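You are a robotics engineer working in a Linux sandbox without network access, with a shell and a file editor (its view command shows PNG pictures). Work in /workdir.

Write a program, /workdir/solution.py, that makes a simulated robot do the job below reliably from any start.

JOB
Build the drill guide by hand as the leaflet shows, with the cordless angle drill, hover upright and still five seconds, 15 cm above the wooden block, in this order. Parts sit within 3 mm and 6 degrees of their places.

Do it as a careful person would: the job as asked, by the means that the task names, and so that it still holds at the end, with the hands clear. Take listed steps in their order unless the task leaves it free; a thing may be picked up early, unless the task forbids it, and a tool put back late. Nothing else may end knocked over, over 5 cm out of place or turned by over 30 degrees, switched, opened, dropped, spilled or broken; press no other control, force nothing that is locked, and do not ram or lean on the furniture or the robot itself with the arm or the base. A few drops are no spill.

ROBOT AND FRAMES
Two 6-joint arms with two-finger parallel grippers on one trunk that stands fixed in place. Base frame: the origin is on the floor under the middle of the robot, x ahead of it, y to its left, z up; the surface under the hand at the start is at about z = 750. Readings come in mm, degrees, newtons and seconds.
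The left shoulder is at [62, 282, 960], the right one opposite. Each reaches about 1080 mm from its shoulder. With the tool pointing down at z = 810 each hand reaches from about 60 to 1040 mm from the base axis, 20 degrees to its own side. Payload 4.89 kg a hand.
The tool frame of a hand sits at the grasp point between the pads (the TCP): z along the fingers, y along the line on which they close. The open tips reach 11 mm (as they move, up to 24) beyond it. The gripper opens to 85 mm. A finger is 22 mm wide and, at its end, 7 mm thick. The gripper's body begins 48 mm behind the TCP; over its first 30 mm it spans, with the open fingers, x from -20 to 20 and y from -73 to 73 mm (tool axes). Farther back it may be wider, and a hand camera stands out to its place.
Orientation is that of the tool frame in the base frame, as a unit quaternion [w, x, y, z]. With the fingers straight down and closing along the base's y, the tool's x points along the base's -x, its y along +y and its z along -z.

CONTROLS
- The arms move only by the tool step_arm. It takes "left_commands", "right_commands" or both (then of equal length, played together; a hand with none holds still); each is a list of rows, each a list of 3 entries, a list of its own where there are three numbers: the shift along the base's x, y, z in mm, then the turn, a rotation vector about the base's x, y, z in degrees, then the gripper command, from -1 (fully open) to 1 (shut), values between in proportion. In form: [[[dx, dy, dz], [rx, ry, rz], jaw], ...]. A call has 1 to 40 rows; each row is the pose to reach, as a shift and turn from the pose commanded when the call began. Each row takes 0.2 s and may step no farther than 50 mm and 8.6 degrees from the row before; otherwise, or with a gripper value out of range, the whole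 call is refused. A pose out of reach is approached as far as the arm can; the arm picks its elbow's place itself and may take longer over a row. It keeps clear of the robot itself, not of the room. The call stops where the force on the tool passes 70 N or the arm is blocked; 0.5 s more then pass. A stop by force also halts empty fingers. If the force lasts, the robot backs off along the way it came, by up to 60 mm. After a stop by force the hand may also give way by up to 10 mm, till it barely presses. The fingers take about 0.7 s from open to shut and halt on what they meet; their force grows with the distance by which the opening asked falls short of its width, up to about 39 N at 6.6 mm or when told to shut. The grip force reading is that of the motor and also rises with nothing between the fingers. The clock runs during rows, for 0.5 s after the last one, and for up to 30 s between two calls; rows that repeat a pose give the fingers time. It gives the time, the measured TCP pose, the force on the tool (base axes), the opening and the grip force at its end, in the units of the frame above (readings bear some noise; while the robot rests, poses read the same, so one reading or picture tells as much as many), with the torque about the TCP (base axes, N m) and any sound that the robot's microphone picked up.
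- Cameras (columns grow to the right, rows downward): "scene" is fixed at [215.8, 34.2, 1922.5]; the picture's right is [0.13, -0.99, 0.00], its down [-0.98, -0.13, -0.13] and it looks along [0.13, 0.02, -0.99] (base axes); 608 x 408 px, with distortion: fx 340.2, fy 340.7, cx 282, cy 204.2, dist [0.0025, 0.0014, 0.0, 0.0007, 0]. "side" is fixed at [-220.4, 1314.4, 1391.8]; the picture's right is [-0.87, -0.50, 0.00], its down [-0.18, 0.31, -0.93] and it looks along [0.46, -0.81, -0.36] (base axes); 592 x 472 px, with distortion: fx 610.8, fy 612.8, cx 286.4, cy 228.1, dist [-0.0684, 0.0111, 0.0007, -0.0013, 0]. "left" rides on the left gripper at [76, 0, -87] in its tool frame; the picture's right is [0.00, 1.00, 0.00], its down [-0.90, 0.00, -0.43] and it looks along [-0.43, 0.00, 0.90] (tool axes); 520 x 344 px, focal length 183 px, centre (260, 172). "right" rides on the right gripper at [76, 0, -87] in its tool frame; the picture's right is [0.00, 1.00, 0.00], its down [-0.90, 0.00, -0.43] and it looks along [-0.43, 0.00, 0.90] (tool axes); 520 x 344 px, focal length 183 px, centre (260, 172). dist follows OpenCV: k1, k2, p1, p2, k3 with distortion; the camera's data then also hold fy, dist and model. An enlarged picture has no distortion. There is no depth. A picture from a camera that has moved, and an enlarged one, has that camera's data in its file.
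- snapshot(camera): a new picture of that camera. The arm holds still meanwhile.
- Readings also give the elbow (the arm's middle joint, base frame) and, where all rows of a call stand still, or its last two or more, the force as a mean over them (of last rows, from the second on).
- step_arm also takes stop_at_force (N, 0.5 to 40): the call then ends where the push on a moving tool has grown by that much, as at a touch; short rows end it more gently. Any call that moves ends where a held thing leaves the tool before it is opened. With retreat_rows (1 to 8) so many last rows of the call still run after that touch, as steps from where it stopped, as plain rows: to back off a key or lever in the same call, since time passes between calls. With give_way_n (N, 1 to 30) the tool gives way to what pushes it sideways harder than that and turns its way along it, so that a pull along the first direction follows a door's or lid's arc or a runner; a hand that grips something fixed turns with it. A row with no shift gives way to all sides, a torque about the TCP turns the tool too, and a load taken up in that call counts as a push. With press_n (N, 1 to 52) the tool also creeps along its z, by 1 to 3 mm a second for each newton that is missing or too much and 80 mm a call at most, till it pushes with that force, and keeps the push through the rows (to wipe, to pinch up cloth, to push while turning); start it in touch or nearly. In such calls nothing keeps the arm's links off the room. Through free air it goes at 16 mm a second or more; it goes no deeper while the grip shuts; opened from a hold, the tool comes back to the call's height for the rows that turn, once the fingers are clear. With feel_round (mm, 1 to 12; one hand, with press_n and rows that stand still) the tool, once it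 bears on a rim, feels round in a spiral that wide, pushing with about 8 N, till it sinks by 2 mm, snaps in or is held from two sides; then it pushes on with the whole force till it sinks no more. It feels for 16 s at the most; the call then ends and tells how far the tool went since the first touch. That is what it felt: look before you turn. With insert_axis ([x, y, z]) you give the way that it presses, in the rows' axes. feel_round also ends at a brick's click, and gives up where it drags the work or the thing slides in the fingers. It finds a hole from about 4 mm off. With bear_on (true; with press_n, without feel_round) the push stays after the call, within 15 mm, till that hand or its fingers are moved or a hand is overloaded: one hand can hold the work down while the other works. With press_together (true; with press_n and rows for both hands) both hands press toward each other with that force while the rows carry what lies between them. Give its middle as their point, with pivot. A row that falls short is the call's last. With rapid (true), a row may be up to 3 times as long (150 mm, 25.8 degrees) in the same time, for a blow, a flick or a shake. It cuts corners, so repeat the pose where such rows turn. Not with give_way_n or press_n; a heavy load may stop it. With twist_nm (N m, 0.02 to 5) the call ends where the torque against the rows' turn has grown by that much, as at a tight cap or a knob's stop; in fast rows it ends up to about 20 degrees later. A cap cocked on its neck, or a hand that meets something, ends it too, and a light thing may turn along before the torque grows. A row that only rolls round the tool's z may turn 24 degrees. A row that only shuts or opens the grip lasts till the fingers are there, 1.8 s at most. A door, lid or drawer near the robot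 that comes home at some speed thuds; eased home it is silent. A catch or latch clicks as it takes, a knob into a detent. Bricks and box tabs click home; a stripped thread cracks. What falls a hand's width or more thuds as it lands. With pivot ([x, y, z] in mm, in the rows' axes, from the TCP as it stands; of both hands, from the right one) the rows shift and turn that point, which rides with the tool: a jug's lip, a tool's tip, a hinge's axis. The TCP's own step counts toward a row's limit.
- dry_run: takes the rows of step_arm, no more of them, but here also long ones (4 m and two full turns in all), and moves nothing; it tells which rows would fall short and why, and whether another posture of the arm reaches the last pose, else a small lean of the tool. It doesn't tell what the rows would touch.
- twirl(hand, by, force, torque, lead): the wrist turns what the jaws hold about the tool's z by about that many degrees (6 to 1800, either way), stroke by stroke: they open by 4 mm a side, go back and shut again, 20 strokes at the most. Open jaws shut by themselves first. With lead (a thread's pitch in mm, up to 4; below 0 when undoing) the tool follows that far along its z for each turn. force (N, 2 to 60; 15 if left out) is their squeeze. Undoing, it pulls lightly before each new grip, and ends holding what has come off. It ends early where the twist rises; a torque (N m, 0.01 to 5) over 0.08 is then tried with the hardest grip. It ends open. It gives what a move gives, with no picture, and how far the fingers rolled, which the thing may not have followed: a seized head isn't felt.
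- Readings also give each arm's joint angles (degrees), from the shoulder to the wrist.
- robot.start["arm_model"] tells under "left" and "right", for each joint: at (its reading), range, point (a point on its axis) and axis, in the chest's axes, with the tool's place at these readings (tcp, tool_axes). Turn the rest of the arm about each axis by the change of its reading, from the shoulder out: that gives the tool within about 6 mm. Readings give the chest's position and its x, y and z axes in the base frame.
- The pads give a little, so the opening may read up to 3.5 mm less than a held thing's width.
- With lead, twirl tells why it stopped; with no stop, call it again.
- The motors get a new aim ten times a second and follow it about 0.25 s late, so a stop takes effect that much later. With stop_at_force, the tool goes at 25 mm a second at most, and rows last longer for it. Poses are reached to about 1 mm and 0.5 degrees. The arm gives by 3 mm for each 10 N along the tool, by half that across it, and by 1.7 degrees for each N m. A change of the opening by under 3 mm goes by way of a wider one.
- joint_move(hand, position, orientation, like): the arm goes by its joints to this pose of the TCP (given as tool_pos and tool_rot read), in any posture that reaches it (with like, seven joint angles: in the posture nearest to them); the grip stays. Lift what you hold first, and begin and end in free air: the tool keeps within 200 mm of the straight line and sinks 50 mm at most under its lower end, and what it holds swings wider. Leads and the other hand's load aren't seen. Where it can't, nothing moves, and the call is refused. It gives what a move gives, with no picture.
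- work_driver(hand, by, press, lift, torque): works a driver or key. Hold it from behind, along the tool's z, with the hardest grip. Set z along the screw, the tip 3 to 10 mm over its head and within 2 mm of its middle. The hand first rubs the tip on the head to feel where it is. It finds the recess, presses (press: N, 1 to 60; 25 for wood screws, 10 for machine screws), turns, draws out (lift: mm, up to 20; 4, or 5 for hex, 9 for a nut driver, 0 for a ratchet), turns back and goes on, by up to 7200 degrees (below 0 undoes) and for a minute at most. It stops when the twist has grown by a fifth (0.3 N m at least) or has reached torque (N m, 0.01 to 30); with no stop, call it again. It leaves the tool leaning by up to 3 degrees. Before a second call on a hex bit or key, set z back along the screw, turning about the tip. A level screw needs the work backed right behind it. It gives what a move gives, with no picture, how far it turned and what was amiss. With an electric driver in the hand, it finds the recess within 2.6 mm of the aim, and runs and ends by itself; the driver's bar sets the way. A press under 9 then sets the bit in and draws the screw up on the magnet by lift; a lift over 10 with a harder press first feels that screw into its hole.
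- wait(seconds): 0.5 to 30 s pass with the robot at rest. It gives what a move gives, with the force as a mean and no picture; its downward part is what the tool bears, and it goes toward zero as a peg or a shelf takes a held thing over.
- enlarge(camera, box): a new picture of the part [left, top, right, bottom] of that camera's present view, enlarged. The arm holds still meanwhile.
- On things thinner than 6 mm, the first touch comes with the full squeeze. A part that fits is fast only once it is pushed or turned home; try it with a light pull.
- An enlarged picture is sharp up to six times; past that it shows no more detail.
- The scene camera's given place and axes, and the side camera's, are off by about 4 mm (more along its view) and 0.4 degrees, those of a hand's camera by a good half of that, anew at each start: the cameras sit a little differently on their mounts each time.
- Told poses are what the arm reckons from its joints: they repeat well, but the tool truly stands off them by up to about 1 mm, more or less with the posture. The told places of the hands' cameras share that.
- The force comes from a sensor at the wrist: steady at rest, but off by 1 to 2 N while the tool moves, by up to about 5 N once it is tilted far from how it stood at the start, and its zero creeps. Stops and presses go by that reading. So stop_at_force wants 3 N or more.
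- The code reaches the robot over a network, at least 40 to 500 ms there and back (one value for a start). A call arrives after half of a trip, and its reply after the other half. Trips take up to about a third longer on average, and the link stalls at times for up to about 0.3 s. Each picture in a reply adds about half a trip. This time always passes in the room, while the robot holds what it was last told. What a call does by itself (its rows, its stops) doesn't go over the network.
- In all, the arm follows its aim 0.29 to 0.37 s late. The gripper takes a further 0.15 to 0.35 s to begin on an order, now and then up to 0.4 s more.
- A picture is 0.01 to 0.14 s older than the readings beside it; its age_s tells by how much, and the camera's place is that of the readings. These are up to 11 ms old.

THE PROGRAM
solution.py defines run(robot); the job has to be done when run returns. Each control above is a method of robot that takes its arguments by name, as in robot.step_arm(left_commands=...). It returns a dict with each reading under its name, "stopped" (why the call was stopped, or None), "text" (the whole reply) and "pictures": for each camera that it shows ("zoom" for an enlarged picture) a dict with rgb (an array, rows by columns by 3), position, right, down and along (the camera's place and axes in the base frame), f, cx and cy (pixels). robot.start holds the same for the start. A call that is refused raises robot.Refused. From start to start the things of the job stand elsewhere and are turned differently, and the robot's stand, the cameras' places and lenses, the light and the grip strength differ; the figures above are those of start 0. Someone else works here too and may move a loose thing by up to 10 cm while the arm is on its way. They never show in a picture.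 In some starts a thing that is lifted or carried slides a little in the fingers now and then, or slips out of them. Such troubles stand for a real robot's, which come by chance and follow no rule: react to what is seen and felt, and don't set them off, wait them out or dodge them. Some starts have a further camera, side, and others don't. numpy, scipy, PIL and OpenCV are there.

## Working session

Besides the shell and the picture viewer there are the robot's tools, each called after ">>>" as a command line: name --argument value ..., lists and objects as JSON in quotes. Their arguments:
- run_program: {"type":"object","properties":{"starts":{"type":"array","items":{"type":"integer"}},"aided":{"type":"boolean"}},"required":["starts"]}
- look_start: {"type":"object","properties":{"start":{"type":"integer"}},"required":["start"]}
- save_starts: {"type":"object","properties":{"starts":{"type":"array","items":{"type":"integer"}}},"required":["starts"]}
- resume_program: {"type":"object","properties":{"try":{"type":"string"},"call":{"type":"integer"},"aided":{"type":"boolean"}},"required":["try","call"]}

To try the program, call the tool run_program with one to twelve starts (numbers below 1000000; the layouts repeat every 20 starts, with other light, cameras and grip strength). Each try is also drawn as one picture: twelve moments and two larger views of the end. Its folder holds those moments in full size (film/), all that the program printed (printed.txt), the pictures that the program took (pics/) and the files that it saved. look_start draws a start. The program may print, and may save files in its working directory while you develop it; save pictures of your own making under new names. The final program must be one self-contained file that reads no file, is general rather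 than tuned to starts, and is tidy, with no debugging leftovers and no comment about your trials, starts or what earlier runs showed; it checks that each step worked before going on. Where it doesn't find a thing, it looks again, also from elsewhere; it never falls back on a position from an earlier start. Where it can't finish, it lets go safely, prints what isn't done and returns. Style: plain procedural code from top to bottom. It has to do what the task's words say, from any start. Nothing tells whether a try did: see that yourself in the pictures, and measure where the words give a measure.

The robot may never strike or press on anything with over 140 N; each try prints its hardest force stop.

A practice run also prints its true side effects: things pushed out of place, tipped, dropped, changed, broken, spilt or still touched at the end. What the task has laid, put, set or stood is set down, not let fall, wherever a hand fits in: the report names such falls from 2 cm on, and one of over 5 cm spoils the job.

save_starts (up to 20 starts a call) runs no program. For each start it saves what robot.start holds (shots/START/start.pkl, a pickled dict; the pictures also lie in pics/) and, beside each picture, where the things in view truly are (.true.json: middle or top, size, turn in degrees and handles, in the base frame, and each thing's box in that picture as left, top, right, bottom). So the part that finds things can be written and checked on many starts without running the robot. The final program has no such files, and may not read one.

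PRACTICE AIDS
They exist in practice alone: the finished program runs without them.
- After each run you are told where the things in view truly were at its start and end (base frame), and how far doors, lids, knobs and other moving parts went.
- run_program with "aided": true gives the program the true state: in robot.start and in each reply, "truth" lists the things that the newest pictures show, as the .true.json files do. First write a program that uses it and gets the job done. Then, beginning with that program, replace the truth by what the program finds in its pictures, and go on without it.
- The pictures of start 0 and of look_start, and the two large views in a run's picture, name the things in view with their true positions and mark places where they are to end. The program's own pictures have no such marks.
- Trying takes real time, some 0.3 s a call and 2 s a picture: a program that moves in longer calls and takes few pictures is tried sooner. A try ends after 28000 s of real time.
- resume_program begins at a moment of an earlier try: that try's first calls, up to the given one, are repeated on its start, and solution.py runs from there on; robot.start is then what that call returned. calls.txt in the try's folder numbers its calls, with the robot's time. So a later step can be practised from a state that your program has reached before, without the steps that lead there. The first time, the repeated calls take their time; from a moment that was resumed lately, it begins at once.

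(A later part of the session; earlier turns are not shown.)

>>> run_program --starts '[0,1,5,6,11,13]' --aided true

```text
start 0: the program ran to its end; ended at 519 s after 215 calls; force stops 0; side effects: none; picture: runs/008_start0/film.png
truly, at the start (base frame, mm): guide post middle [508.0, -100.0, 773.0], turned 77.0 degrees; guide post middle [611.0, 62.0, 799.0], turned -45.0 degrees; guide bar middle [323.0, -183.0, 779.0], turned 63.0 degrees; gold drill bushing middle [475.0, 55.0, 779.0], turned -26.0 degrees; black drill bushing middle [422.0, 88.0, 779.0], turned 149.0 degrees; gold drill bushing middle [465.0, -145.0, 779.0], turned -77.0 degrees; cordless angle drill middle [728.0, 12.0, 956.0], turned -65.0 degrees; wooden block middle [556.0, 208.0, 806.0], turned 90.0 degrees; gold drill bit middle [755.0, -45.0, 1074.0], turned -35.0 degrees; drill chuck middle [737.0, -6.0, 1074.0], turned to -0.0 degrees (shut 0.0, open 360.0); drill direction switch middle [725.0, 20.0, 974.0], slid to -0.0 (shut -5.0, open 5.0); bar clamp middle [424.0, 305.0, 681.0], turned 152.0 degrees; drill guide leaflet middle [569.0, 572.0, 883.0], turned -92.0 degrees; guide parts board middle [385.0, -60.0, 781.0], turned -90.0 degrees
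truly, at the end (base frame, mm): guide post middle [498.0, 220.0, 858.0], turned -135.0 degrees; guide post middle [651.0, 220.0, 858.0], turned -15.0 degrees; guide bar middle [575.0, 220.0, 878.0], turned 180.0 degrees; gold drill bushing middle [536.0, 220.0, 880.0], turned 19.0 degrees; black drill bushing middle [575.0, 220.0, 880.0], turned 149.0 degrees; gold drill bushing middle [613.0, 220.0, 880.0], turned -31.0 degrees; cordless angle drill middle [718.0, 10.0, 956.0], turned -66.0 degrees; wooden block middle [557.0, 208.0, 806.0], turned 90.0 degrees; drill guide leaflet middle [569.0, 572.0, 883.0], turned -92.0 degrees
truly, parts that move: drill chuck turns from 0 (shut) to 360 (open) degrees: -0 at the start, -0 to -0 on the way, 0 at the end; drill direction switch slides from -5 (shut) to 5 (open) mm: -0 at the start, -0 to -0 on the way, 0 at the end; drill trigger slides from 0 (shut) to 7 (open) mm: -0 at the start, -0 to -0 on the way, -0 at the end; sliding clamp jaw slides from 0 (shut) to 135 (open) mm: 41.7 at the start, 41.7 to 41.7 on the way, 41.7 at the end; clamp pump lever turns from 0 (shut) to 19 (open) degrees: -0 at the start, -0 to -0 on the way, -0 at the end

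start 1: the program ran to its end; ended at 602 s after 222 calls; force stops 0; side effects: none; picture: runs/008_start1/film.png
truly, at the start (base frame, mm): guide post middle [561.0, -54.0, 799.0], turned -66.0 degrees; guide post middle [672.0, 175.0, 799.0], turned 5.0 degrees; guide bar middle [319.0, 108.0, 777.0], turned -102.0 degrees; gold drill bushing middle [474.0, -104.0, 779.0], turned 36.0 degrees; black drill bushing middle [521.0, 65.0, 779.0], turned -179.0 degrees; gold drill bushing middle [596.0, 175.0, 779.0], turned 91.0 degrees; cordless angle drill middle [728.0, 63.0, 956.0], turned -65.0 degrees; wooden block middle [556.0, 258.0, 806.0], turned 90.0 degrees; gold drill bit middle [755.0, 5.0, 1074.0], turned -36.0 degrees; drill chuck middle [737.0, 44.0, 1074.0], turned to -0.0 degrees (shut 0.0, open 360.0); drill direction switch middle [725.0, 70.0, 974.0], slid to -0.0 (shut -5.0, open 5.0); drill trigger middle [730.0, 59.0, 941.0], slid to -0.0 (shut 0.0, open 7.0); guide parts board middle [385.0, -10.0, 781.0], turned -90.0 degrees; plywood sheet middle [581.0, 42.0, 756.0], turned 90.0 degrees; two amp-hour battery pack middle [729.0, 60.0, 798.0], turned -65.0 degrees; bar clamp middle [424.0, 355.0, 681.0], turned 152.0 degrees
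truly, at the end (base frame, mm): guide post middle [641.0, 268.0, 858.0], turned -72.0 degrees; guide post middle [489.0, 268.0, 858.0], turned -14.0 degrees; guide bar middle [565.0, 268.0, 878.0], turned -180.0 degrees; gold drill bushing middle [474.0, -104.0, 779.0], turned 36.0 degrees; black drill bushing middle [521.0, 65.0, 779.0], turned -179.0 degrees; gold drill bushing middle [596.0, 175.0, 779.0], turned 91.0 degrees; cordless angle drill middle [728.0, 63.0, 956.0], turned -65.0 degrees; wooden block middle [547.0, 256.0, 806.0], turned 89.0 degrees
truly, parts that move: drill chuck turns from 0 (shut) to 360 (open) degrees: -0 at the start, -0 to -0 on the way, 0 at the end; drill direction switch slides from -5 (shut) to 5 (open) mm: -0 at the start, -0 to -0 on the way, -0 at the end; drill trigger slides from 0 (shut) to 7 (open) mm: -0 at the start, -0 to -0 on the way, -0 at the end; sliding clamp jaw slides from 0 (shut) to 135 (open) mm: 41.7 at the start, 41.6 to 41.7 on the way, 41.7 at the end; clamp pump lever turns from 0 (shut) to 19 (open) degrees: -0 at the start, -0 to -0 on the way, -0 at the end
Trouble: there is no clear way to look from close by
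Trouble: the hands can't get over the work top
Trouble: the bar doesn't go in
Trouble: not in its place: post, post
Not done: fit the black bushing, fit the gold bushing, fit the gold bushing, hover the drill

start 5: the program ran to its end; ended at 756 s after 322 calls; force stops 0; side effects: none; picture: runs/008_start5/film.png
truly, at the start (base frame, mm): guide post middle [660.0, 98.0, 799.0], turned -29.0 degrees; guide post middle [628.0, -69.0, 799.0], turned 177.0 degrees; guide bar middle [374.0, 22.0, 776.0], turned -142.0 degrees; gold drill bushing middle [711.0, -9.0, 779.0], turned 172.0 degrees; black drill bushing middle [721.0, 85.0, 779.0], turned -109.0 degrees; gold drill bushing middle [739.0, -62.0, 779.0], turned 90.0 degrees; cordless angle drill middle [806.0, -153.0, 956.0], turned -110.0 degrees; wooden block middle [823.0, 107.0, 806.0], turned 45.0 degrees; gold drill bit middle [785.0, -212.0, 1074.0], turned -80.0 degrees; drill chuck middle [800.0, -172.0, 1074.0], turned to -0.0 degrees (shut 0.0, open 360.0); drill direction switch middle [809.0, -145.0, 974.0], slid to -0.0 (shut -5.0, open 5.0); drill trigger middle [805.0, -157.0, 941.0], slid to -0.0 (shut 0.0, open 7.0); guide parts board middle [513.0, 39.0, 781.0], turned -135.0 degrees; two amp-hour battery pack middle [806.0, -155.0, 798.0], turned -110.0 degrees; plywood sheet middle [688.0, -64.0, 756.0], turned 45.0 degrees
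truly, at the end (base frame, mm): guide post middle [781.0, 158.0, 858.0], turned -31.0 degrees; guide post middle [889.0, 51.0, 858.0], turned -178.0 degrees; guide bar middle [835.0, 105.0, 878.0], turned -45.0 degrees; gold drill bushing middle [862.0, 79.0, 880.0], turned 157.0 degrees; black drill bushing middle [835.0, 105.0, 880.0], turned -110.0 degrees; gold drill bushing middle [808.0, 132.0, 880.0], turned 89.0 degrees; cordless angle drill middle [806.0, -153.0, 956.0], turned -110.0 degrees; wooden block middle [814.0, 108.0, 806.0], turned 45.0 degrees
truly, parts that move: drill chuck turns from 0 (shut) to 360 (open) degrees: -0 at the start, -0 to -0 on the way, -0 at the end; drill direction switch slides from -5 (shut) to 5 (open) mm: -0 at the start, -0 to -0 on the way, -0 at the end; drill trigger slides from 0 (shut) to 7 (open) mm: -0 at the start, -0 to -0 on the way, -0 at the end; sliding clamp jaw slides from 0 (shut) to 135 (open) mm: 41.7 at the start, 41.7 to 41.7 on the way, 41.7 at the end; clamp pump lever turns from 0 (shut) to 19 (open) degrees: -0 at the start, -0 to -0 on the way, -0 at the end
Trouble: the post doesn't go in
Trouble: the bar doesn't go in
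Trouble: not in its place: post
Trouble: not in its place: post
Not done: fit the post, hover the drill

start 6: the program ran to its end; ended at 308 s after 142 calls; force stops 0; side effects: none; picture: runs/008_start6/film.png
truly, at the start (base frame, mm): guide post middle [484.0, -34.0, 799.0], turned -2.0 degrees; guide post middle [501.0, 114.0, 773.0], turned 90.0 degrees; guide bar middle [320.0, 44.0, 781.0], turned 118.0 degrees; gold drill bushing middle [490.0, 192.0, 779.0], turned -165.0 degrees; black drill bushing middle [500.0, 16.0, 779.0], turned -80.0 degrees; gold drill bushing middle [691.0, -31.0, 779.0], turned 15.0 degrees; cordless angle drill middle [728.0, 63.0, 956.0], turned -65.0 degrees; wooden block middle [701.0, 246.0, 806.0], turned -77.0 degrees; gold drill bit middle [755.0, 5.0, 1074.0], turned -37.0 degrees; drill chuck middle [737.0, 44.0, 1074.0], turned to -0.0 degrees (shut 0.0, open 360.0); drill direction switch middle [725.0, 70.0, 974.0], slid to -0.0 (shut -5.0, open 5.0); drill trigger middle [730.0, 59.0, 941.0], slid to -0.0 (shut 0.0, open 7.0); guide parts board middle [385.0, -10.0, 781.0], turned -90.0 degrees; plywood sheet middle [581.0, 42.0, 756.0], turned 90.0 degrees; bar clamp middle [424.0, 355.0, 681.0], turned 152.0 degrees; two amp-hour battery pack middle [729.0, 60.0, 798.0], turned -65.0 degrees
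truly, at the end (base frame, mm): guide post middle [612.0, 213.0, 858.0], turned 56.0 degrees; guide post middle [501.0, 114.0, 773.0], turned 90.0 degrees; guide bar middle [320.0, 44.0, 781.0], turned 118.0 degrees; gold drill bushing middle [490.0, 192.0, 779.0], turned -165.0 degrees; black drill bushing middle [500.0, 16.0, 779.0], turned -80.0 degrees; gold drill bushing middle [691.0, -31.0, 779.0], turned 15.0 degrees; cordless angle drill middle [728.0, 63.0, 956.0], turned -65.0 degrees; wooden block middle [701.0, 246.0, 806.0], turned -77.0 degrees
truly, parts that move: drill chuck turns from 0 (shut) to 360 (open) degrees: -0 at the start, -0 to -0 on the way, 0 at the end; drill direction switch slides from -5 (shut) to 5 (open) mm: -0 at the start, -0 to -0 on the way, -0 at the end; drill trigger slides from 0 (shut) to 7 (open) mm: -0 at the start, -0 to -0 on the way, -0 at the end; sliding clamp jaw slides from 0 (shut) to 135 (open) mm: 41.7 at the start, 41.7 to 41.7 on the way, 41.7 at the end; clamp pump lever turns from 0 (shut) to 19 (open) degrees: -0 at the start, -0 to -0 on the way, -0 at the end
Trouble: no hand can get at the post
Trouble: no hand can get at the post
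Trouble: no hand can get at the post
Trouble: there is no room to grip the post
Not done: fit the post, fit the bar, fit the black bushing, fit the gold bushing, fit the gold bushing, hover the drill

start 11: the program ran to its end; ended at 503 s after 200 calls; force stops 0; side effects: none; picture: runs/008_start11/film.png
truly, at the start (base frame, mm): guide post middle [526.0, -116.0, 799.0], turned 55.0 degrees; guide post middle [579.0, -279.0, 799.0], turned -104.0 degrees; guide bar middle [289.0, -188.0, 785.0], turned 109.0 degrees; gold drill bushing middle [515.0, -227.0, 779.0], turned -59.0 degrees; black drill bushing middle [572.0, -64.0, 779.0], turned 126.0 degrees; gold drill bushing middle [406.0, -365.0, 771.0], turned -18.0 degrees; cordless angle drill middle [678.0, -138.0, 956.0], turned -65.0 degrees; wooden block middle [506.0, 58.0, 806.0], turned 90.0 degrees; drill chuck middle [687.0, -156.0, 1074.0], turned to -0.0 degrees (shut 0.0, open 360.0); gold drill bit middle [705.0, -195.0, 1074.0], turned -36.0 degrees; drill direction switch middle [675.0, -130.0, 974.0], slid to -0.0 (shut -5.0, open 5.0); drill trigger middle [680.0, -142.0, 941.0], slid to -0.0 (shut 0.0, open 7.0); guide parts board middle [335.0, -210.0, 781.0], turned -90.0 degrees; bar clamp middle [374.0, 155.0, 681.0], turned 152.0 degrees; plywood sheet middle [532.0, -159.0, 756.0], turned 90.0 degrees; two amp-hour battery pack middle [679.0, -140.0, 798.0], turned -65.0 degrees
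truly, at the end (base frame, mm): guide post middle [600.0, 70.0, 858.0], turned 74.0 degrees; guide post middle [447.0, 71.0, 858.0], turned 17.0 degrees; guide bar middle [524.0, 70.0, 878.0], turned 179.0 degrees; gold drill bushing middle [515.0, -227.0, 779.0], turned -60.0 degrees; black drill bushing middle [524.0, 71.0, 880.0], turned 130.0 degrees; gold drill bushing middle [406.0, -365.0, 771.0], turned -18.0 degrees; cordless angle drill middle [678.0, -138.0, 956.0], turned -65.0 degrees; wooden block middle [505.0, 58.0, 806.0], turned 90.0 degrees; drill guide leaflet middle [487.0, 434.0, 883.0], turned -93.0 degrees
truly, parts that move: drill chuck turns from 0 (shut) to 360 (open) degrees: -0 at the start, -0 to -0 on the way, 0 at the end; drill direction switch slides from -5 (shut) to 5 (open) mm: -0 at the start, -0 to -0 on the way, -0 at the end; drill trigger slides from 0 (shut) to 7 (open) mm: -0 at the start, -0 to -0 on the way, -0 at the end; sliding clamp jaw slides from 0 (shut) to 135 (open) mm: 41.7 at the start, 41.7 to 41.7 on the way, 41.7 at the end
Trouble: the black bushing slipped out
Trouble: the hands can't get over the work top
Trouble: the gold bushing slipped out
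Trouble: the hands can't get over the work top
Not done: fit the gold bushing, fit the gold bushing, hover the drill

start 13: the program ran to its end; ended at 382 s after 164 calls; force stops 0; side effects: none; picture: runs/008_start13/film.png
truly, at the start (base frame, mm): guide post middle [382.0, -163.0, 799.0], turned 73.0 degrees; guide post middle [427.0, 12.0, 799.0], turned -45.0 degrees; guide bar middle [262.0, -35.0, 779.0], turned 95.0 degrees; gold drill bushing middle [560.0, 116.0, 779.0], turned -50.0 degrees; black drill bushing middle [494.0, 122.0, 779.0], turned 124.0 degrees; gold drill bushing middle [467.0, -12.0, 779.0], turned -173.0 degrees; cordless angle drill middle [678.0, 62.0, 956.0], turned -65.0 degrees; wooden block middle [455.0, 207.0, 806.0], turned -92.0 degrees; gold drill bit middle [705.0, 5.0, 1074.0], turned -34.0 degrees; drill chuck middle [687.0, 44.0, 1074.0], turned to -0.0 degrees (shut 0.0, open 360.0); drill direction switch middle [675.0, 70.0, 974.0], slid to -0.0 (shut -5.0, open 5.0); drill trigger middle [680.0, 58.0, 941.0], slid to -0.0 (shut 0.0, open 7.0); bar clamp middle [374.0, 355.0, 681.0], turned 152.0 degrees; two amp-hour battery pack middle [679.0, 60.0, 798.0], turned -65.0 degrees; plywood sheet middle [532.0, 41.0, 756.0], turned 90.0 degrees; guide parts board middle [335.0, -10.0, 781.0], turned -90.0 degrees
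truly, at the end (base frame, mm): guide post middle [361.0, 199.0, 858.0], turned 86.0 degrees; guide post middle [513.0, 193.0, 858.0], turned 43.0 degrees; guide bar middle [437.0, 197.0, 878.0], turned 178.0 degrees; gold drill bushing middle [560.0, 116.0, 779.0], turned -50.0 degrees; black drill bushing middle [514.0, 126.0, 773.0], turned 108.0 degrees; gold drill bushing middle [457.0, -112.0, 771.0], turned 177.0 degrees; cordless angle drill middle [678.0, 62.0, 956.0], turned -65.0 degrees; wooden block middle [455.0, 207.0, 806.0], turned -92.0 degrees
truly, parts that move: drill chuck turns from 0 (shut) to 360 (open) degrees: -0 at the start, -0 to -0 on the way, -0 at the end; drill direction switch slides from -5 (shut) to 5 (open) mm: -0 at the start, -0 to -0 on the way, -0 at the end; drill trigger slides from 0 (shut) to 7 (open) mm: -0 at the start, -0 to -0 on the way, -0 at the end; sliding clamp jaw slides from 0 (shut) to 135 (open) mm: 41.7 at the start, 41.7 to 41.7 on the way, 41.7 at the end; clamp pump lever turns from 0 (shut) to 19 (open) degrees: -0 at the start, -0 to -0 on the way, -0 at the end
Trouble: the black bushing slipped out
Trouble: the hands can't get over the work top
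Trouble: no hand can get at the black bushing
Trouble: the hands can't get over the work top
Not done: fit the black bushing, fit the gold bushing, fit the gold bushing, hover the drill
```

```bash
cd /workdir; grep -v -e option -e ' true ' runs/008_start0/log.txt | cut -c1-210; grep ' true ' runs/008_start0/log.txt | tail -6
```

```text
   13 #5   found block (574.1 217.0 851.0 y-0.2 l0.0) 0.48
   13 #5   found board (381.5 -61.0 762.0 y-89.9 l0.0) 0.47
   13 #5   found drill (726.0 6.0 762.0 y-64.6 l0.0) 0.48
   13 #5   found bar (323.5 -185.8 775.1 y62.8 l5.0) 0.69
   55 #12 cal right 7 [  0.12  -0.7   -4.31   0.18   0.2   -0.   574.44 219.24 849.82   0.15] 0.23 0.09
   98 #19 cal left 7 [  0.14   1.93   2.59   0.12  -0.03  -0.19 573.56 218.99 849.35  -0.  ] 0.24 0.11
  117 #23   found block (572.8 219.1 849.4 y-0.0 l0.0) 0.53
  117 #23   found board (381.4 -60.9 760.4 y-90.1 l0.0) 0.51
  117 #23   found drill (728.3 11.2 760.4 y-60.5 l0.0) 0.5
  117 #23   found bar (322.0 -184.9 778.2 y62.9 l5.4) 0.7
  117 #25   spot black bushing [420.    85.   760.35] 0.58 (420.3 87.6 760.7 y-0.0 l0.0) 0.6
  117 #27   spot gold bushing [475.    52.5  760.35] 0.61 (473.6 54.5 760.6 y0.0 l0.0) 0.71
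  117 #29   spot gold bushing [ 465.   -142.5   760.35] 0.44 (463.8 -146.2 760.5 y-0.0 l0.0) 0.7
  117 #31   spot post [ 510.   -102.5   760.35] 0.57 (470.9 -88.9 772.2 y-11.2 l90.5) 0.35
  117 #33   spot post [610.    62.5  760.35] 0.45 (609.8 61.5 760.6 y0.0 l0.0) 0.57
  150 #35 loose post (610.3 61.5 760.8 y-0.0 l0.0) 0.45 was (609.8 61.5 760.6 y0.0 l0.0)
  150 #35 take post left tool z [ 0.18  0.18 -0.97] in part [-4.14 -4.14 58.61] [ 0.18  0.18 -0.97] gap 8 cost 1.45
  157 #36 pre (610.0 61.4 761.0 y-0.0 l0.2) 0.67
  164 #36    width 21.9 37.5 [0.2, -0.6, 0.4]
  164 #37 held post kept [ 0.1  0.1 -0.1  0.   0.6  0. ] 0.45 free [-0.   0.2 -0.9  0.   0.2  0. ] 0.48
  166 #38 held post kept [-0.1  0.  -0.1 -0.   0.  -0. ] 0.45 free [ 0.3  0.  -1.1 -0.  -0.4 -0. ] 0.44
  170 #39 seat block (573.4 218.9 849.4 y-0.0 l0.0) 0.91 was (572.8 219.1 849.4 y-0.0 l0.0)
  173 #40 held post kept [-0.  -0.  -0.1  0.  -0.1  0. ] 0.49 free [ 0.1 -0.  -1.   0.1 -0.5  0. ] 0.52
  175 #40    above: miss [-0.04  0.05  0.03] short 0.0
  179 #40    down: miss [0.26 0.45 0.63] [-2.0, 0.0, 7.4] before 0.6
  184 #41 sits post [0.17 0.49 0.27] 0.4 0.52
  202 #43 loose post (471.5 -91.7 772.5 y-12.6 l89.9) 0.52 was (470.9 -88.9 772.7 y-11.2 l90.5)
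  202 #43 take post right tool z [-0.49  0.11 -0.87] in part [-18.86   0.    54.07] [ 0.87  0.   -0.5 ] gap 8 cost 5.23
  212 #44 pre (471.6 -91.6 772.6 y-12.6 l89.9) 0.44
  219 #44    width 21.2 37.4 [-1.5, -0.9, -0.1]
  219 #45 held post kept [ 0.1  0.6 -0.3 -0.1  0.4  0.1] 0.52 free [ 0.2  0.6 -0.7 -0.  -0.1 -0. ] 0.57
  222 #46 held post kept [ 0.1 -0.1 -0.2  0.1  0.1 -0.2] 0.72 free [ 0.2 -0.1 -0.4  0.1 -0.5 -0.2] 0.72
  227 #47 seat block (574.4 219.0 849.9 y-0.1 l0.0) 0.94 was (573.4 218.9 849.9 y-0.0 l0.0)
  233 #48 held post kept [ 0.   0.1  0.  -0.1 -0.1  0.1] 0.64 free [ 0.1  0.1 -0.1 -0.1 -0.5  0.1] 0.63
  235 #48    above: miss [0.56 0.01 0.04] short 0.0
  239 #48    down: miss [-0.24  0.11  1.24] [-3.1, 1.2, 9.4] before 1.1
  244 #49 sits post [-0.55 -0.4   1.02] 0.2 0.66
  264 #51 loose bar (321.9 -184.1 779.0 y62.7 l5.8) 0.84 was (322.0 -184.9 778.2 y62.9 l5.4)
  264 #51 take bar left tool z [-0.    0.1  -0.99] in part [ 0.   -0.   17.99] [-0.  0. -1.] gap 7 cost 0.23
  274 #52 pre (322.1 -184.2 778.9 y62.8 l5.8) 0.93
  281 #52    width 36.0 33.8 [0.0, -0.5, 0.9]
  281 #53 held bar kept [ 0.1  0.2  0.1  0.  -0.1 -0.1] 0.88 free [ 0.1  0.2  0.3  0.   0.1 -0.1] 0.88
  283 #54 held bar kept [-0.   0.   0.   0.   0.2 -0.1] 0.88 free [-0.   0.   0.1  0.   0.2 -0.1] 0.88
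  291 #55 seat post (497.0 219.6 819.4 y-0.1 l0.0) 0.66 was (498.2 219.1 819.4 y-0.1 l0.0)
  291 #55 seat post (650.9 219.6 819.3 y-0.1 l0.0) 0.46 was (650.6 218.9 819.4 y-0.1 l0.0)
  294 #56 held bar kept [-0.1 -0.  -0.1  0.   0.5  0.1] 0.91 free [-0.1 -0.  -0.1  0.   0.5  0.1] 0.91
  296 #56    above: miss [-0.46 -0.02  0.07] short 0.0
  299 #56    stop: stopped in row 13 (left hand): the force on the tool changed by as much as was asked; the commanded pose now lies on the row's line, as far along as the tool got [5.  0.1] [0.1, -0.1, -1.9]
  299 #56    down: miss [-0.06 -0.02  1.97] [0.1, -0.1, -1.9] before -1.7
  303 #57 sits bar [-0.46 -0.1   1.77] 0.1 0.87
  313 #59 loose black bushing (421.2 87.6 761.1 y-0.0 l0.0) 0.71 was (420.3 87.6 760.7 y-0.0 l0.0)
  313 #59 take black bushing left tool z [-0. -0. -1.] in part [-0.   -0.   48.47] [ 0.  0. -1.] gap 8 cost 1.78
  325 #60 pre (421.1 87.4 761.2 y-0.0 l0.0) 0.73
  332 #60    width 24.0 37.3 [0.5, -0.1, 0.9]
  332 #61 held black bushing kept [-0.3  0.1 -0.2  0.  -0.2 -0. ] 0.69 free [ 0.4  0.1 -0.9  0.   0.1 -0. ] 0.71
  335 #62 held black bushing kept [ 0.3  0.  -0.1 -0.   0.4 -0. ] 0.76 free [ 0.8  0.  -0.7 -0.   0.5 -0. ] 0.76
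  341 #63 seat bar (573.7 220.2 876.4 y-0.0 l0.0) 0.58 was (573.9 219.6 876.4 y0.0 l0.0)
  343 #64 held black bushing kept [-0.  -0.  -0.1  0.  -0.1 -0. ] 0.74 free [ 0.5 -0.  -0.8  0.  -0.  -0. ] 0.76
  345 #64    above: miss [ 0.26 -0.07 -0.18] short 0.0
  348 #64    down: miss [ 0.46 -0.17  1.32] [0.3, 0.7, 9.1] before 0.3
  353 #65 sits black bushing [ 0.58 -0.17  0.79] 0.1 0.79
  364 #67 loose gold bushing (464.3 -145.2 760.7 y-0.0 l0.0) 0.67 was (463.8 -146.2 760.5 y-0.0 l0.0)
  364 #67 take gold bushing left tool z [-0. -0. -1.] in part [-0.    0.   48.65] [ 0.  0. -1.] gap 8 cost 1.03
  371 #68 pre (464.6 -145.5 761.0 y0.0 l0.1) 0.89
  378 #68    width 19.2 34.1 [-0.3, -0.3, 0.9]
  378 #69 held gold bushing kept [-0.4  0.2 -0.3  0.   0.2 -0. ] 0.67 free [ 0.2  0.2 -0.9  0.1  0.5 -0. ] 0.67
  381 #70 held gold bushing kept [ 0.2  0.  -0.1 -0.1  0.2 -0. ] 0.81 free [ 0.6  0.  -0.7 -0.   0.3 -0. ] 0.81
  388 #71 seat bar (573.8 219.9 876.4 y-0.0 l0.0) 0.71 was (573.7 220.2 876.4 y-0.0 l0.0)
  390 #72 held gold bushing kept [ 0.   0.  -0.1 -0.  -0.1 -0. ] 0.77 free [ 0.4 -0.  -0.7 -0.  -0.1 -0. ] 0.77
  392 #72    above: miss [-0.16  0.01 -0.22] short 0.0
  395 #72    down: miss [0.34 0.01 0.78] [-1.8, 0.2, 9.5] before -0.1
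  400 #73 sits gold bushing [ 0.15 -0.15  0.56] 0.0 0.86
  409 #75 loose gold bushing (474.1 54.4 760.7 y0.0 l0.0) 0.76 was (473.6 54.5 760.6 y0.0 l0.0)
  409 #75 take gold bushing left tool z [ 0. -0. -1.] in part [-0.    0.   48.65] [ 0.  0. -1.] gap 8 cost 1.16
  417 #76 pre (474.4 54.3 761.0 y-0.0 l0.1) 0.9
  424 #76    width 20.1 39.2 [0.2, 0.2, 0.2]
  424 #77 held gold bushing kept [-0.5  0.  -0.4  0.   0.3  0. ] 0.74 free [-0.2  0.  -0.9  0.   0.3  0. ] 0.74
  427 #78 held gold bushing kept [ 0.1 -0.  -0.1  0.   0.1  0. ] 0.75 free [ 0.5 -0.  -0.7  0.   0.1  0. ] 0.73
  432 #79 seat bar (573.8 220.0 876.4 y-0.0 l0.0) 0.73 was (573.8 219.9 876.4 y-0.0 l0.0)
  435 #80 held gold bushing kept [ 0.   0.  -0.1 -0.  -0.1 -0. ] 0.72 free [ 0.3  0.  -0.6 -0.  -0.1 -0. ] 0.71
  437 #80    above: miss [ 0.2   0.13 -0.05] short 0.0
  440 #80    stop: stopped in row 12 (left hand): the force on the tool changed by as much as was asked; the commanded pose now lies on the row's line, as far along as the tool got [3.8 0.2] [0.1, 0.0, 1.1]
  440 #80    down: miss [-0.   -0.07  0.75] [0.1, 0.0, 1.1] before 0.4
  446 #81 sits gold bushing [-0.05 -0.36  0.53] 0.1 0.88
  453 #83 sits bar [-0.51 -0.56  1.13] 0.2 0.88
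  453 #83 sits black bushing [ 0.36 -0.46  0.85] 0.4 0.66
  453 #83 sits gold bushing [-0.61 -0.59  0.53] 0.5 0.7
  453 #83 sits gold bushing [ 0.04 -0.4   0.36] 0.6 0.59
  453 #83 sits post [-0.16 -0.2   0.42] 0.3 0.41
  453 #83 sits post [-0.15 -0.25  0.22] 0.2 0.3
  463 #85 loose drill (729.2 11.7 760.4 y-60.9 l0.0) 0.42 was (728.3 11.2 760.4 y-60.5 l0.0)
  463 #85 take drill left tool z [ 0.76  0.42 -0.5 ] in part [-22.    -2.03 129.17] [ 0.    0.87 -0.5 ] gap 16 cost 3.82
  475 #86 pre (729.4 12.2 761.1 y-60.8 l0.3) 0.28
  482 #86    width 50.8 36.8 [3.4, -4.8, 2.0]
  482 #87 held drill kept [-0.5 -0.1  0.3 -0.4 -0.1 -0.4] 0.18 free [-18.7   0.    1.4  -0.6  -7.   -0.7] 0.36
  485 #87    force [2.4, -2.3, -15.9] [0.18, 0.29, 0.34] [-3.4  -0.59 58.74]
  485 #88 held drill kept [-0.1  0.1  0.1 -0.  -0.1  0. ] 0.32 free [-0.1  0.1  0.1 -0.  -0.1  0. ] 0.35
  490 #88    hover (556.1 209.1 998.6 y-75.8 l0.2) [ 0.02  0.75 -0.64] [2.5, -2.9, -16.8] 50.8
  498 #89 held drill kept [-0.2  0.   0.   0.1 -0.   0.2] 0.35 free [ 3.7  0.4 -0.6  0.1  5.7  0.4] 0.36
  507 #89    stop: stopped in row 13 (left hand): the force on the tool changed by as much as was asked; the commanded pose now lies on the row's line, as far along as the tool got [29.7  0.4] [3.4, -3.4, -11.1
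  507 #89    down: miss [-0.46 -0.32 26.68] [3.4, -3.4, -11.1] before -15.0
  490 #88       true cordless angle drill [567.0, 212.0, 1179.0] -81.0 7 [1038.0, 1319.0] 
  490 #88       true wooden block [557.0, 208.0, 806.0] 90.0 0 [762.0, 851.0] 
  490 #88       true drill trigger [566.0, 208.0, 1164.0] None None None -0.0
  490 #88       true drill direction switch [568.0, 221.0, 1197.0] None None None 0.0
  490 #88       true two amp-hour battery pack [548.0, 206.0, 1022.0] -81.0 173 [982.0, 1063.0] 
  490 #88       true drill direction switch [568.0, 220.0, 1197.0] None None None 0.0
```

View /workdir/runs/008_start0/film.png

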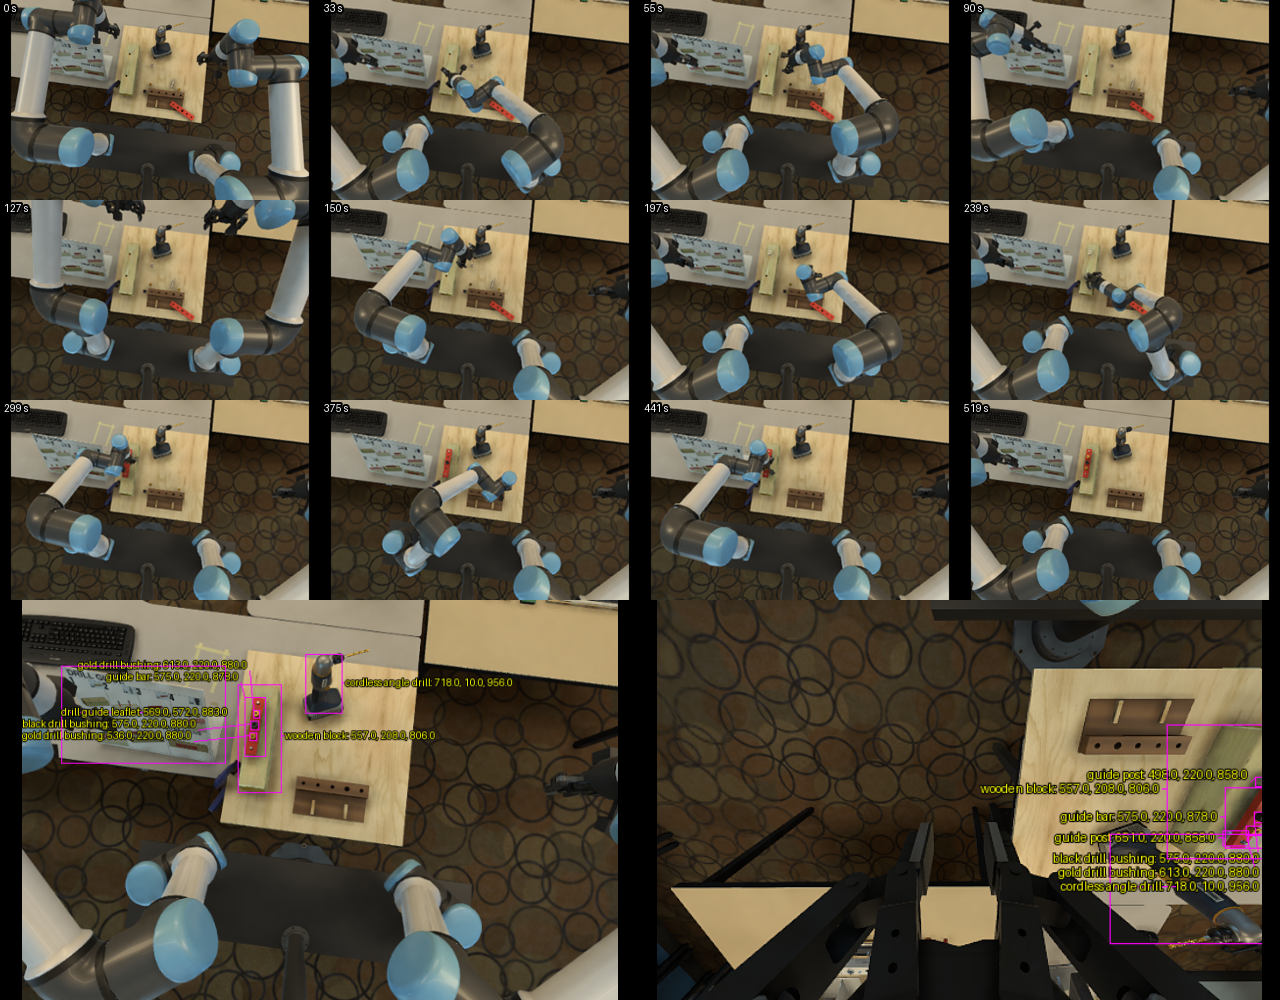

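```bash
cd /workdir && cat > lg.sh <<'E'
#!/bin/bash
grep -v -e option -e ' true ' -e 'above:' -e ' found ' runs/$1/log.txt | sed -e 's/stopped in row \([0-9]*\) ([a-z]* hand): the force on the tool changed.*tool got/FORCE r\1/' -e 's/  */ /g' -e 's/\[ /[/g' -e 's/ \]/]/g' -e 's/ y-\?0.0 l0.0//g' -e 's/ bushing//g' | cut -c1-190
E
chmod +x lg.sh; ./lg.sh 008_start1 | grep -v -e held -e spot; echo; ./lg.sh 008_start11 | tail -32
```

```text
 63 #12 cal right 7 [3.48 -0.06 0.67 0.01 0.11 0.07 574.31 269.54 850.17 -0.23] 0.5 0.15
 111 #19 cal left 7 [0.58 -0.32 0.62 0.13 -0.28 0.15 573.68 270.22 849.77 -0.16] 0.51 0.16
 172 #35 loose post (560.6 -53.2 761.2) 0.45 was (559.7 -53.9 760.8)
 172 #35 take post left tool z [-0. -0. -1.] in part [-0. -0. 56.59] [0. 0. -1.] gap 8 cost 0.81
 183 #36 pre (560.7 -53.1 761.3 y-0.0 l0.1) 0.45
 191 #36 width 22.0 27.8 [0.2, 0.7, 1.1]
 202 #39 seat block (573.7 270.3 849.8 y-0.1 l0.0) 0.88 was (574.2 270.0 849.8 y-0.3 l0.0)
 212 #40 stop: FORCE r15 [4.2 0.3] [-0.6, 0.4, 1.3]
 212 #40 down: miss [0.13 -0. 1.21] [-0.6, 0.4, 1.3] before 0.1
 217 #41 sits post [0.05 0.38 0.37] 0.6 0.5
 227 #43 loose post (671.1 175.8 761.1) 0.45 was (672.0 175.0 760.8)
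 227 #43 take post left tool z [0. -0. -1.] in part [-0. -0. 56.59] [0. 0. -1.] gap 8 cost 5.25
 234 #44 pre (671.3 175.9 761.3 y-0.0 l0.1) 0.42
 241 #44 width 21.6 27.8 [-0.4, 0.1, 0.9]
 250 #47 seat block (573.5 270.4 849.8 y-0.2 l0.0) 0.89 was (573.7 270.3 849.8 y-0.1 l0.0)
 260 #48 stop: FORCE r15 [3.8 0.1] [-0.3, -0.1, 1.5]
 260 #48 down: miss [0.43 -0.16 0.74] [-0.3, -0.1, 1.5] before -0.1
 264 #49 sits post [0.31 0.28 0.38] 0.5 0.49
 282 #50 stop: None [37.5 17.7] [-0.3, -0.7, 0.1]
 283 #50 stop: None [32.8 34.] [-0.6, 0.0, 0.5]
 284 #50 stop: None [54.7 34.6] [-0.5, -0.3, 0.5]
 286 #50 stop: None [71.4 41.5] [-0.7, -0.3, 0.1]
 287 #50 stop: None [31.3 61.2] [-0.3, -0.7, 0.2]
 287 #50 TROUBLE there is no clear way to look from close by
 300 #51 NO ROUTE [399.99 500.13 1240.87] [330. 360. 1291.17]
 300 #51 NO ROUTE [330.03 -99.85 1291.14] [730. -50. 1291.17]
 300 #51 NO ROUTE [399.99 500.13 1240.87] [730. 310. 1291.17]
 300 #51 TROUBLE the hands can't get over the work top
 349 #63 loose bar (318.7 107.4 777.1 y77.3 l26.9) 0.9 was (317.5 108.4 777.6 y77.3 l26.9)
 349 #63 take bar right tool z [0.32 -0.07 -0.95] in part [-0. -3.2 20.27] [0. 0.14 -0.99] gap 7 cost 2.41
 356 #64 pre (319.0 107.7 777.4 y77.3 l26.9) 0.91
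 363 #64 width 36.7 28.5 [-0.7, -1.0, 0.2]
 373 #67 seat post (497.9 270.1 820.2 y-0.2 l0.0) 0.49 was (497.3 270.6 820.2 y-0.2 l0.0)
 373 #67 seat post (651.4 269.3 820.2 y-0.2 l0.0) 0.44 was (649.7 270.2 820.2 y-0.2 l0.0)
 383 #68 stop: FORCE r13 [5.8 0.1] [-0.1, -0.2, -2.8]
 383 #68 down: miss [0.12 -0.21 2.83] [-0.1, -0.2, -2.8] before -2.5
 392 #69 stop: FORCE r13 [5.8 0.3] [-0.7, -0.5, -2.2]
 392 #69 down: miss [-0.42 -0.07 2.75] [-0.7, -0.5, -2.2] before -2.6
 408 #70 stop: FORCE r13 [5.7 0.2] [-0.9, -0.7, -2.1]
 408 #70 down: miss [-0.1 0.01 2.74] [-0.9, -0.7, -2.1] before -2.5
 423 #71 stop: FORCE r13 [5.7 0.2] [-0.9, -1.0, -1.9]
 423 #71 down: miss [-0.43 -0.55 2.65] [-0.9, -1.0, -1.9] before -2.7
 441 #71 feel: None time: 440.8 | left_tool_pos: [401.0, 499.5, 1241.8] | left_tool_rot: [0.0, 0.002, 1.0, -0.001] | left_force: [-0.4, -0.4, 1.0] | left_mean force: [-0.76, -0.3, 0.68] | le
 444 #71 TROUBLE the bar doesn't go in
 457 #71 stop: FORCE r19 [9.4 0.3] [-0.8, -0.4, -2.7]
 457 #71 down: miss [-1.25 1.07 6.24] [-0.8, -0.4, -2.7] before -2.8
 476 #73 NO ROUTE [330.13 -279.97 1291.24] [730. -230. 1291.17]
 476 #73 NO ROUTE [330.13 180.14 1291.3] [730. 130. 1291.17]
 511 #83 loose bar (316.2 108.7 774.7 y77.2 l15.4) 0.76 was (315.2 109.2 773.9 y77.3 l13.1)
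 511 #83 take bar right tool z [0.26 -0.06 -0.96] in part [-0. 0. 20.49] [0. 0. -1.] gap 7 cost 1.42
 523 #84 pre (316.5 108.6 774.8 y77.3 l15.4) 0.92
 532 #84 width 36.1 28.6 [-1.1, -0.8, -0.5]
 542 #87 seat post (493.2 268.5 820.2 y-0.2 l0.0) 0.54 was (497.9 270.1 820.2 y-0.2 l0.0)
 542 #87 seat post (646.1 271.7 820.2 y-0.2 l0.0) 0.43 was (651.4 269.3 820.2 y-0.2 l0.0)
 552 #88 down: miss [0.36 -0.17 2.09] [-1.9, -2.0, 6.8] before -2.0
 562 #89 stop: FORCE r13 [5.3 0.2] [-0.4, -0.2, -0.7]
 562 #89 down: miss [0.34 -0.16 2.24] [-0.4, -0.2, -0.7] before -2.5
 579 #89 feel: None time: 579.3 | left_tool_pos: [400.4, 499.0, 1241.8] | left_tool_rot: [0.0, 0.0, 1.0, -0.001] | left_force: [-0.6, -0.4, 0.8] | left_mean force: [-0.78, -0.35, 0.84] | lef
 585 #90 sits bar [-3.14 -2.01 0.17] 0.8 0.59
 592 #92 sits post [-0.62 -0.14 0.16] 0.4 0.07
 592 #92 sits post [0.48 -1.73 0.34] 0.7 0.12
 592 #92 sits bar [-1.31 -1.77 0.43] 1.2 0.43
 592 #92 TROUBLE not in its place: post, post

 350 #61 stop: stopped in row 8 (left hand): the held thing left the tool; the commanded pose is now the measured one [0.4 0.4] [-0.7, -0.2, 0.4]
 350 #61 TROUBLE the black slipped out
 360 #62 NO ROUTE [400.03 -500.04 1240.01] [282.5 -302.5 1290.05]
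 360 #62 NO ROUTE [282.54 157.39 1290.18] [682.5 107.5 1290.05]
 360 #62 NO ROUTE [400.03 -500.04 1240.01] [682.5 -252.5 1290.05]
 360 #62 TROUBLE the hands can't get over the work top
 366 #63 NO ROUTE [400.03 -500.04 1240.01] [282.5 -392.5 1290.05]
 373 #67 spot black [572.5 -65. 760.05] 0.39 (573.2 -64.9 760.5) 0.61
 373 #69 spot gold [407.5 -372.5 760.05] 0.56 (400.9 -350.6 766.7 y-73.3 l81.2) 0.45
 373 #71 spot gold [515. -225. 760.05] 0.42 (515.0 -228.3 760.4) 0.64
 401 #73 loose black (573.2 -65.1 761.2) 0.67 was (573.2 -64.9 761.6)
 401 #73 take black right tool z [-0. -0. -1.] in part [0. -0. 48.47] [-0. 0. -1.] gap 8 cost 2.38
 409 #74 pre (572.8 -64.6 761.6 y0.0 l0.1) 0.65
 418 #74 width 23.6 22.4 [-0.2, 0.5, 0.6]
 418 #75 held black kept [-0.9 -0.3 -0.5 -0.1 0.1 0.] 0.55 free [-0.4 -0.4 -1.7 -0.1 -0.1 0.] 0.68
 420 #76 held black kept [0.1 0. -0. -0.1 0.1 0.] 0.71 free [0.3 0.1 -0.2 -0.1 0.2 0.] 0.71
 426 #77 seat bar (523.9 69.9 877.1 y-0.8 l0.0) 0.57 was (525.1 69.3 877.1 y-0.1 l0.0)
 428 #78 held black kept [0.1 0.1 -0. -0.1 0.1 0.] 0.66 free [0.2 0.1 -0.1 -0.2 0.1 0.] 0.66
 434 #78 stop: FORCE r12 [4.6 0.3] [0.2, 0.2, 1.2]
 434 #78 down: miss [0.08 0.31 1.57] [0.2, 0.2, 1.2] before -0.4
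 439 #79 sits black [-0.3 0.53 0.81] 0.1 0.66
 450 #81 loose gold (514.6 -227.8 761.2) 0.68 was (515.0 -228.3 761.4)
 450 #81 take gold right tool z [-0. -0. -1.] in part [-0. 0. 48.65] [0. -0. -1.] gap 8 cost 1.2
 465 #82 pre (514.8 -227.9 761.5 y0.0 l0.1) 0.91
 472 #82 width 19.2 21.4 [-0.3, 0.2, 0.5]
 472 #83 held gold kept [-0.4 -0.2 -0.3 -0.1 0.1 0.] 0.7 free [0.2 -0.2 -1.4 -0.2 0. 0.] 0.73
 475 #83 stop: stopped in row 8 (right hand): the held thing left the tool; the commanded pose is now the measured one [0.4 0.3] [0.3, 0.1, -0.2]
 475 #83 TROUBLE the gold slipped out
 481 #83 NO ROUTE [514.25 -227.55 904.42] [282.5 -482.5 1291.13]
 487 #84 NO ROUTE [514.25 -227.55 904.42] [682.5 -432.5 1291.13]
 487 #84 NO ROUTE [282.37 -22.58 1291.04] [682.5 -72.5 1291.13]
 487 #84 TROUBLE the hands can't get over the work top
```

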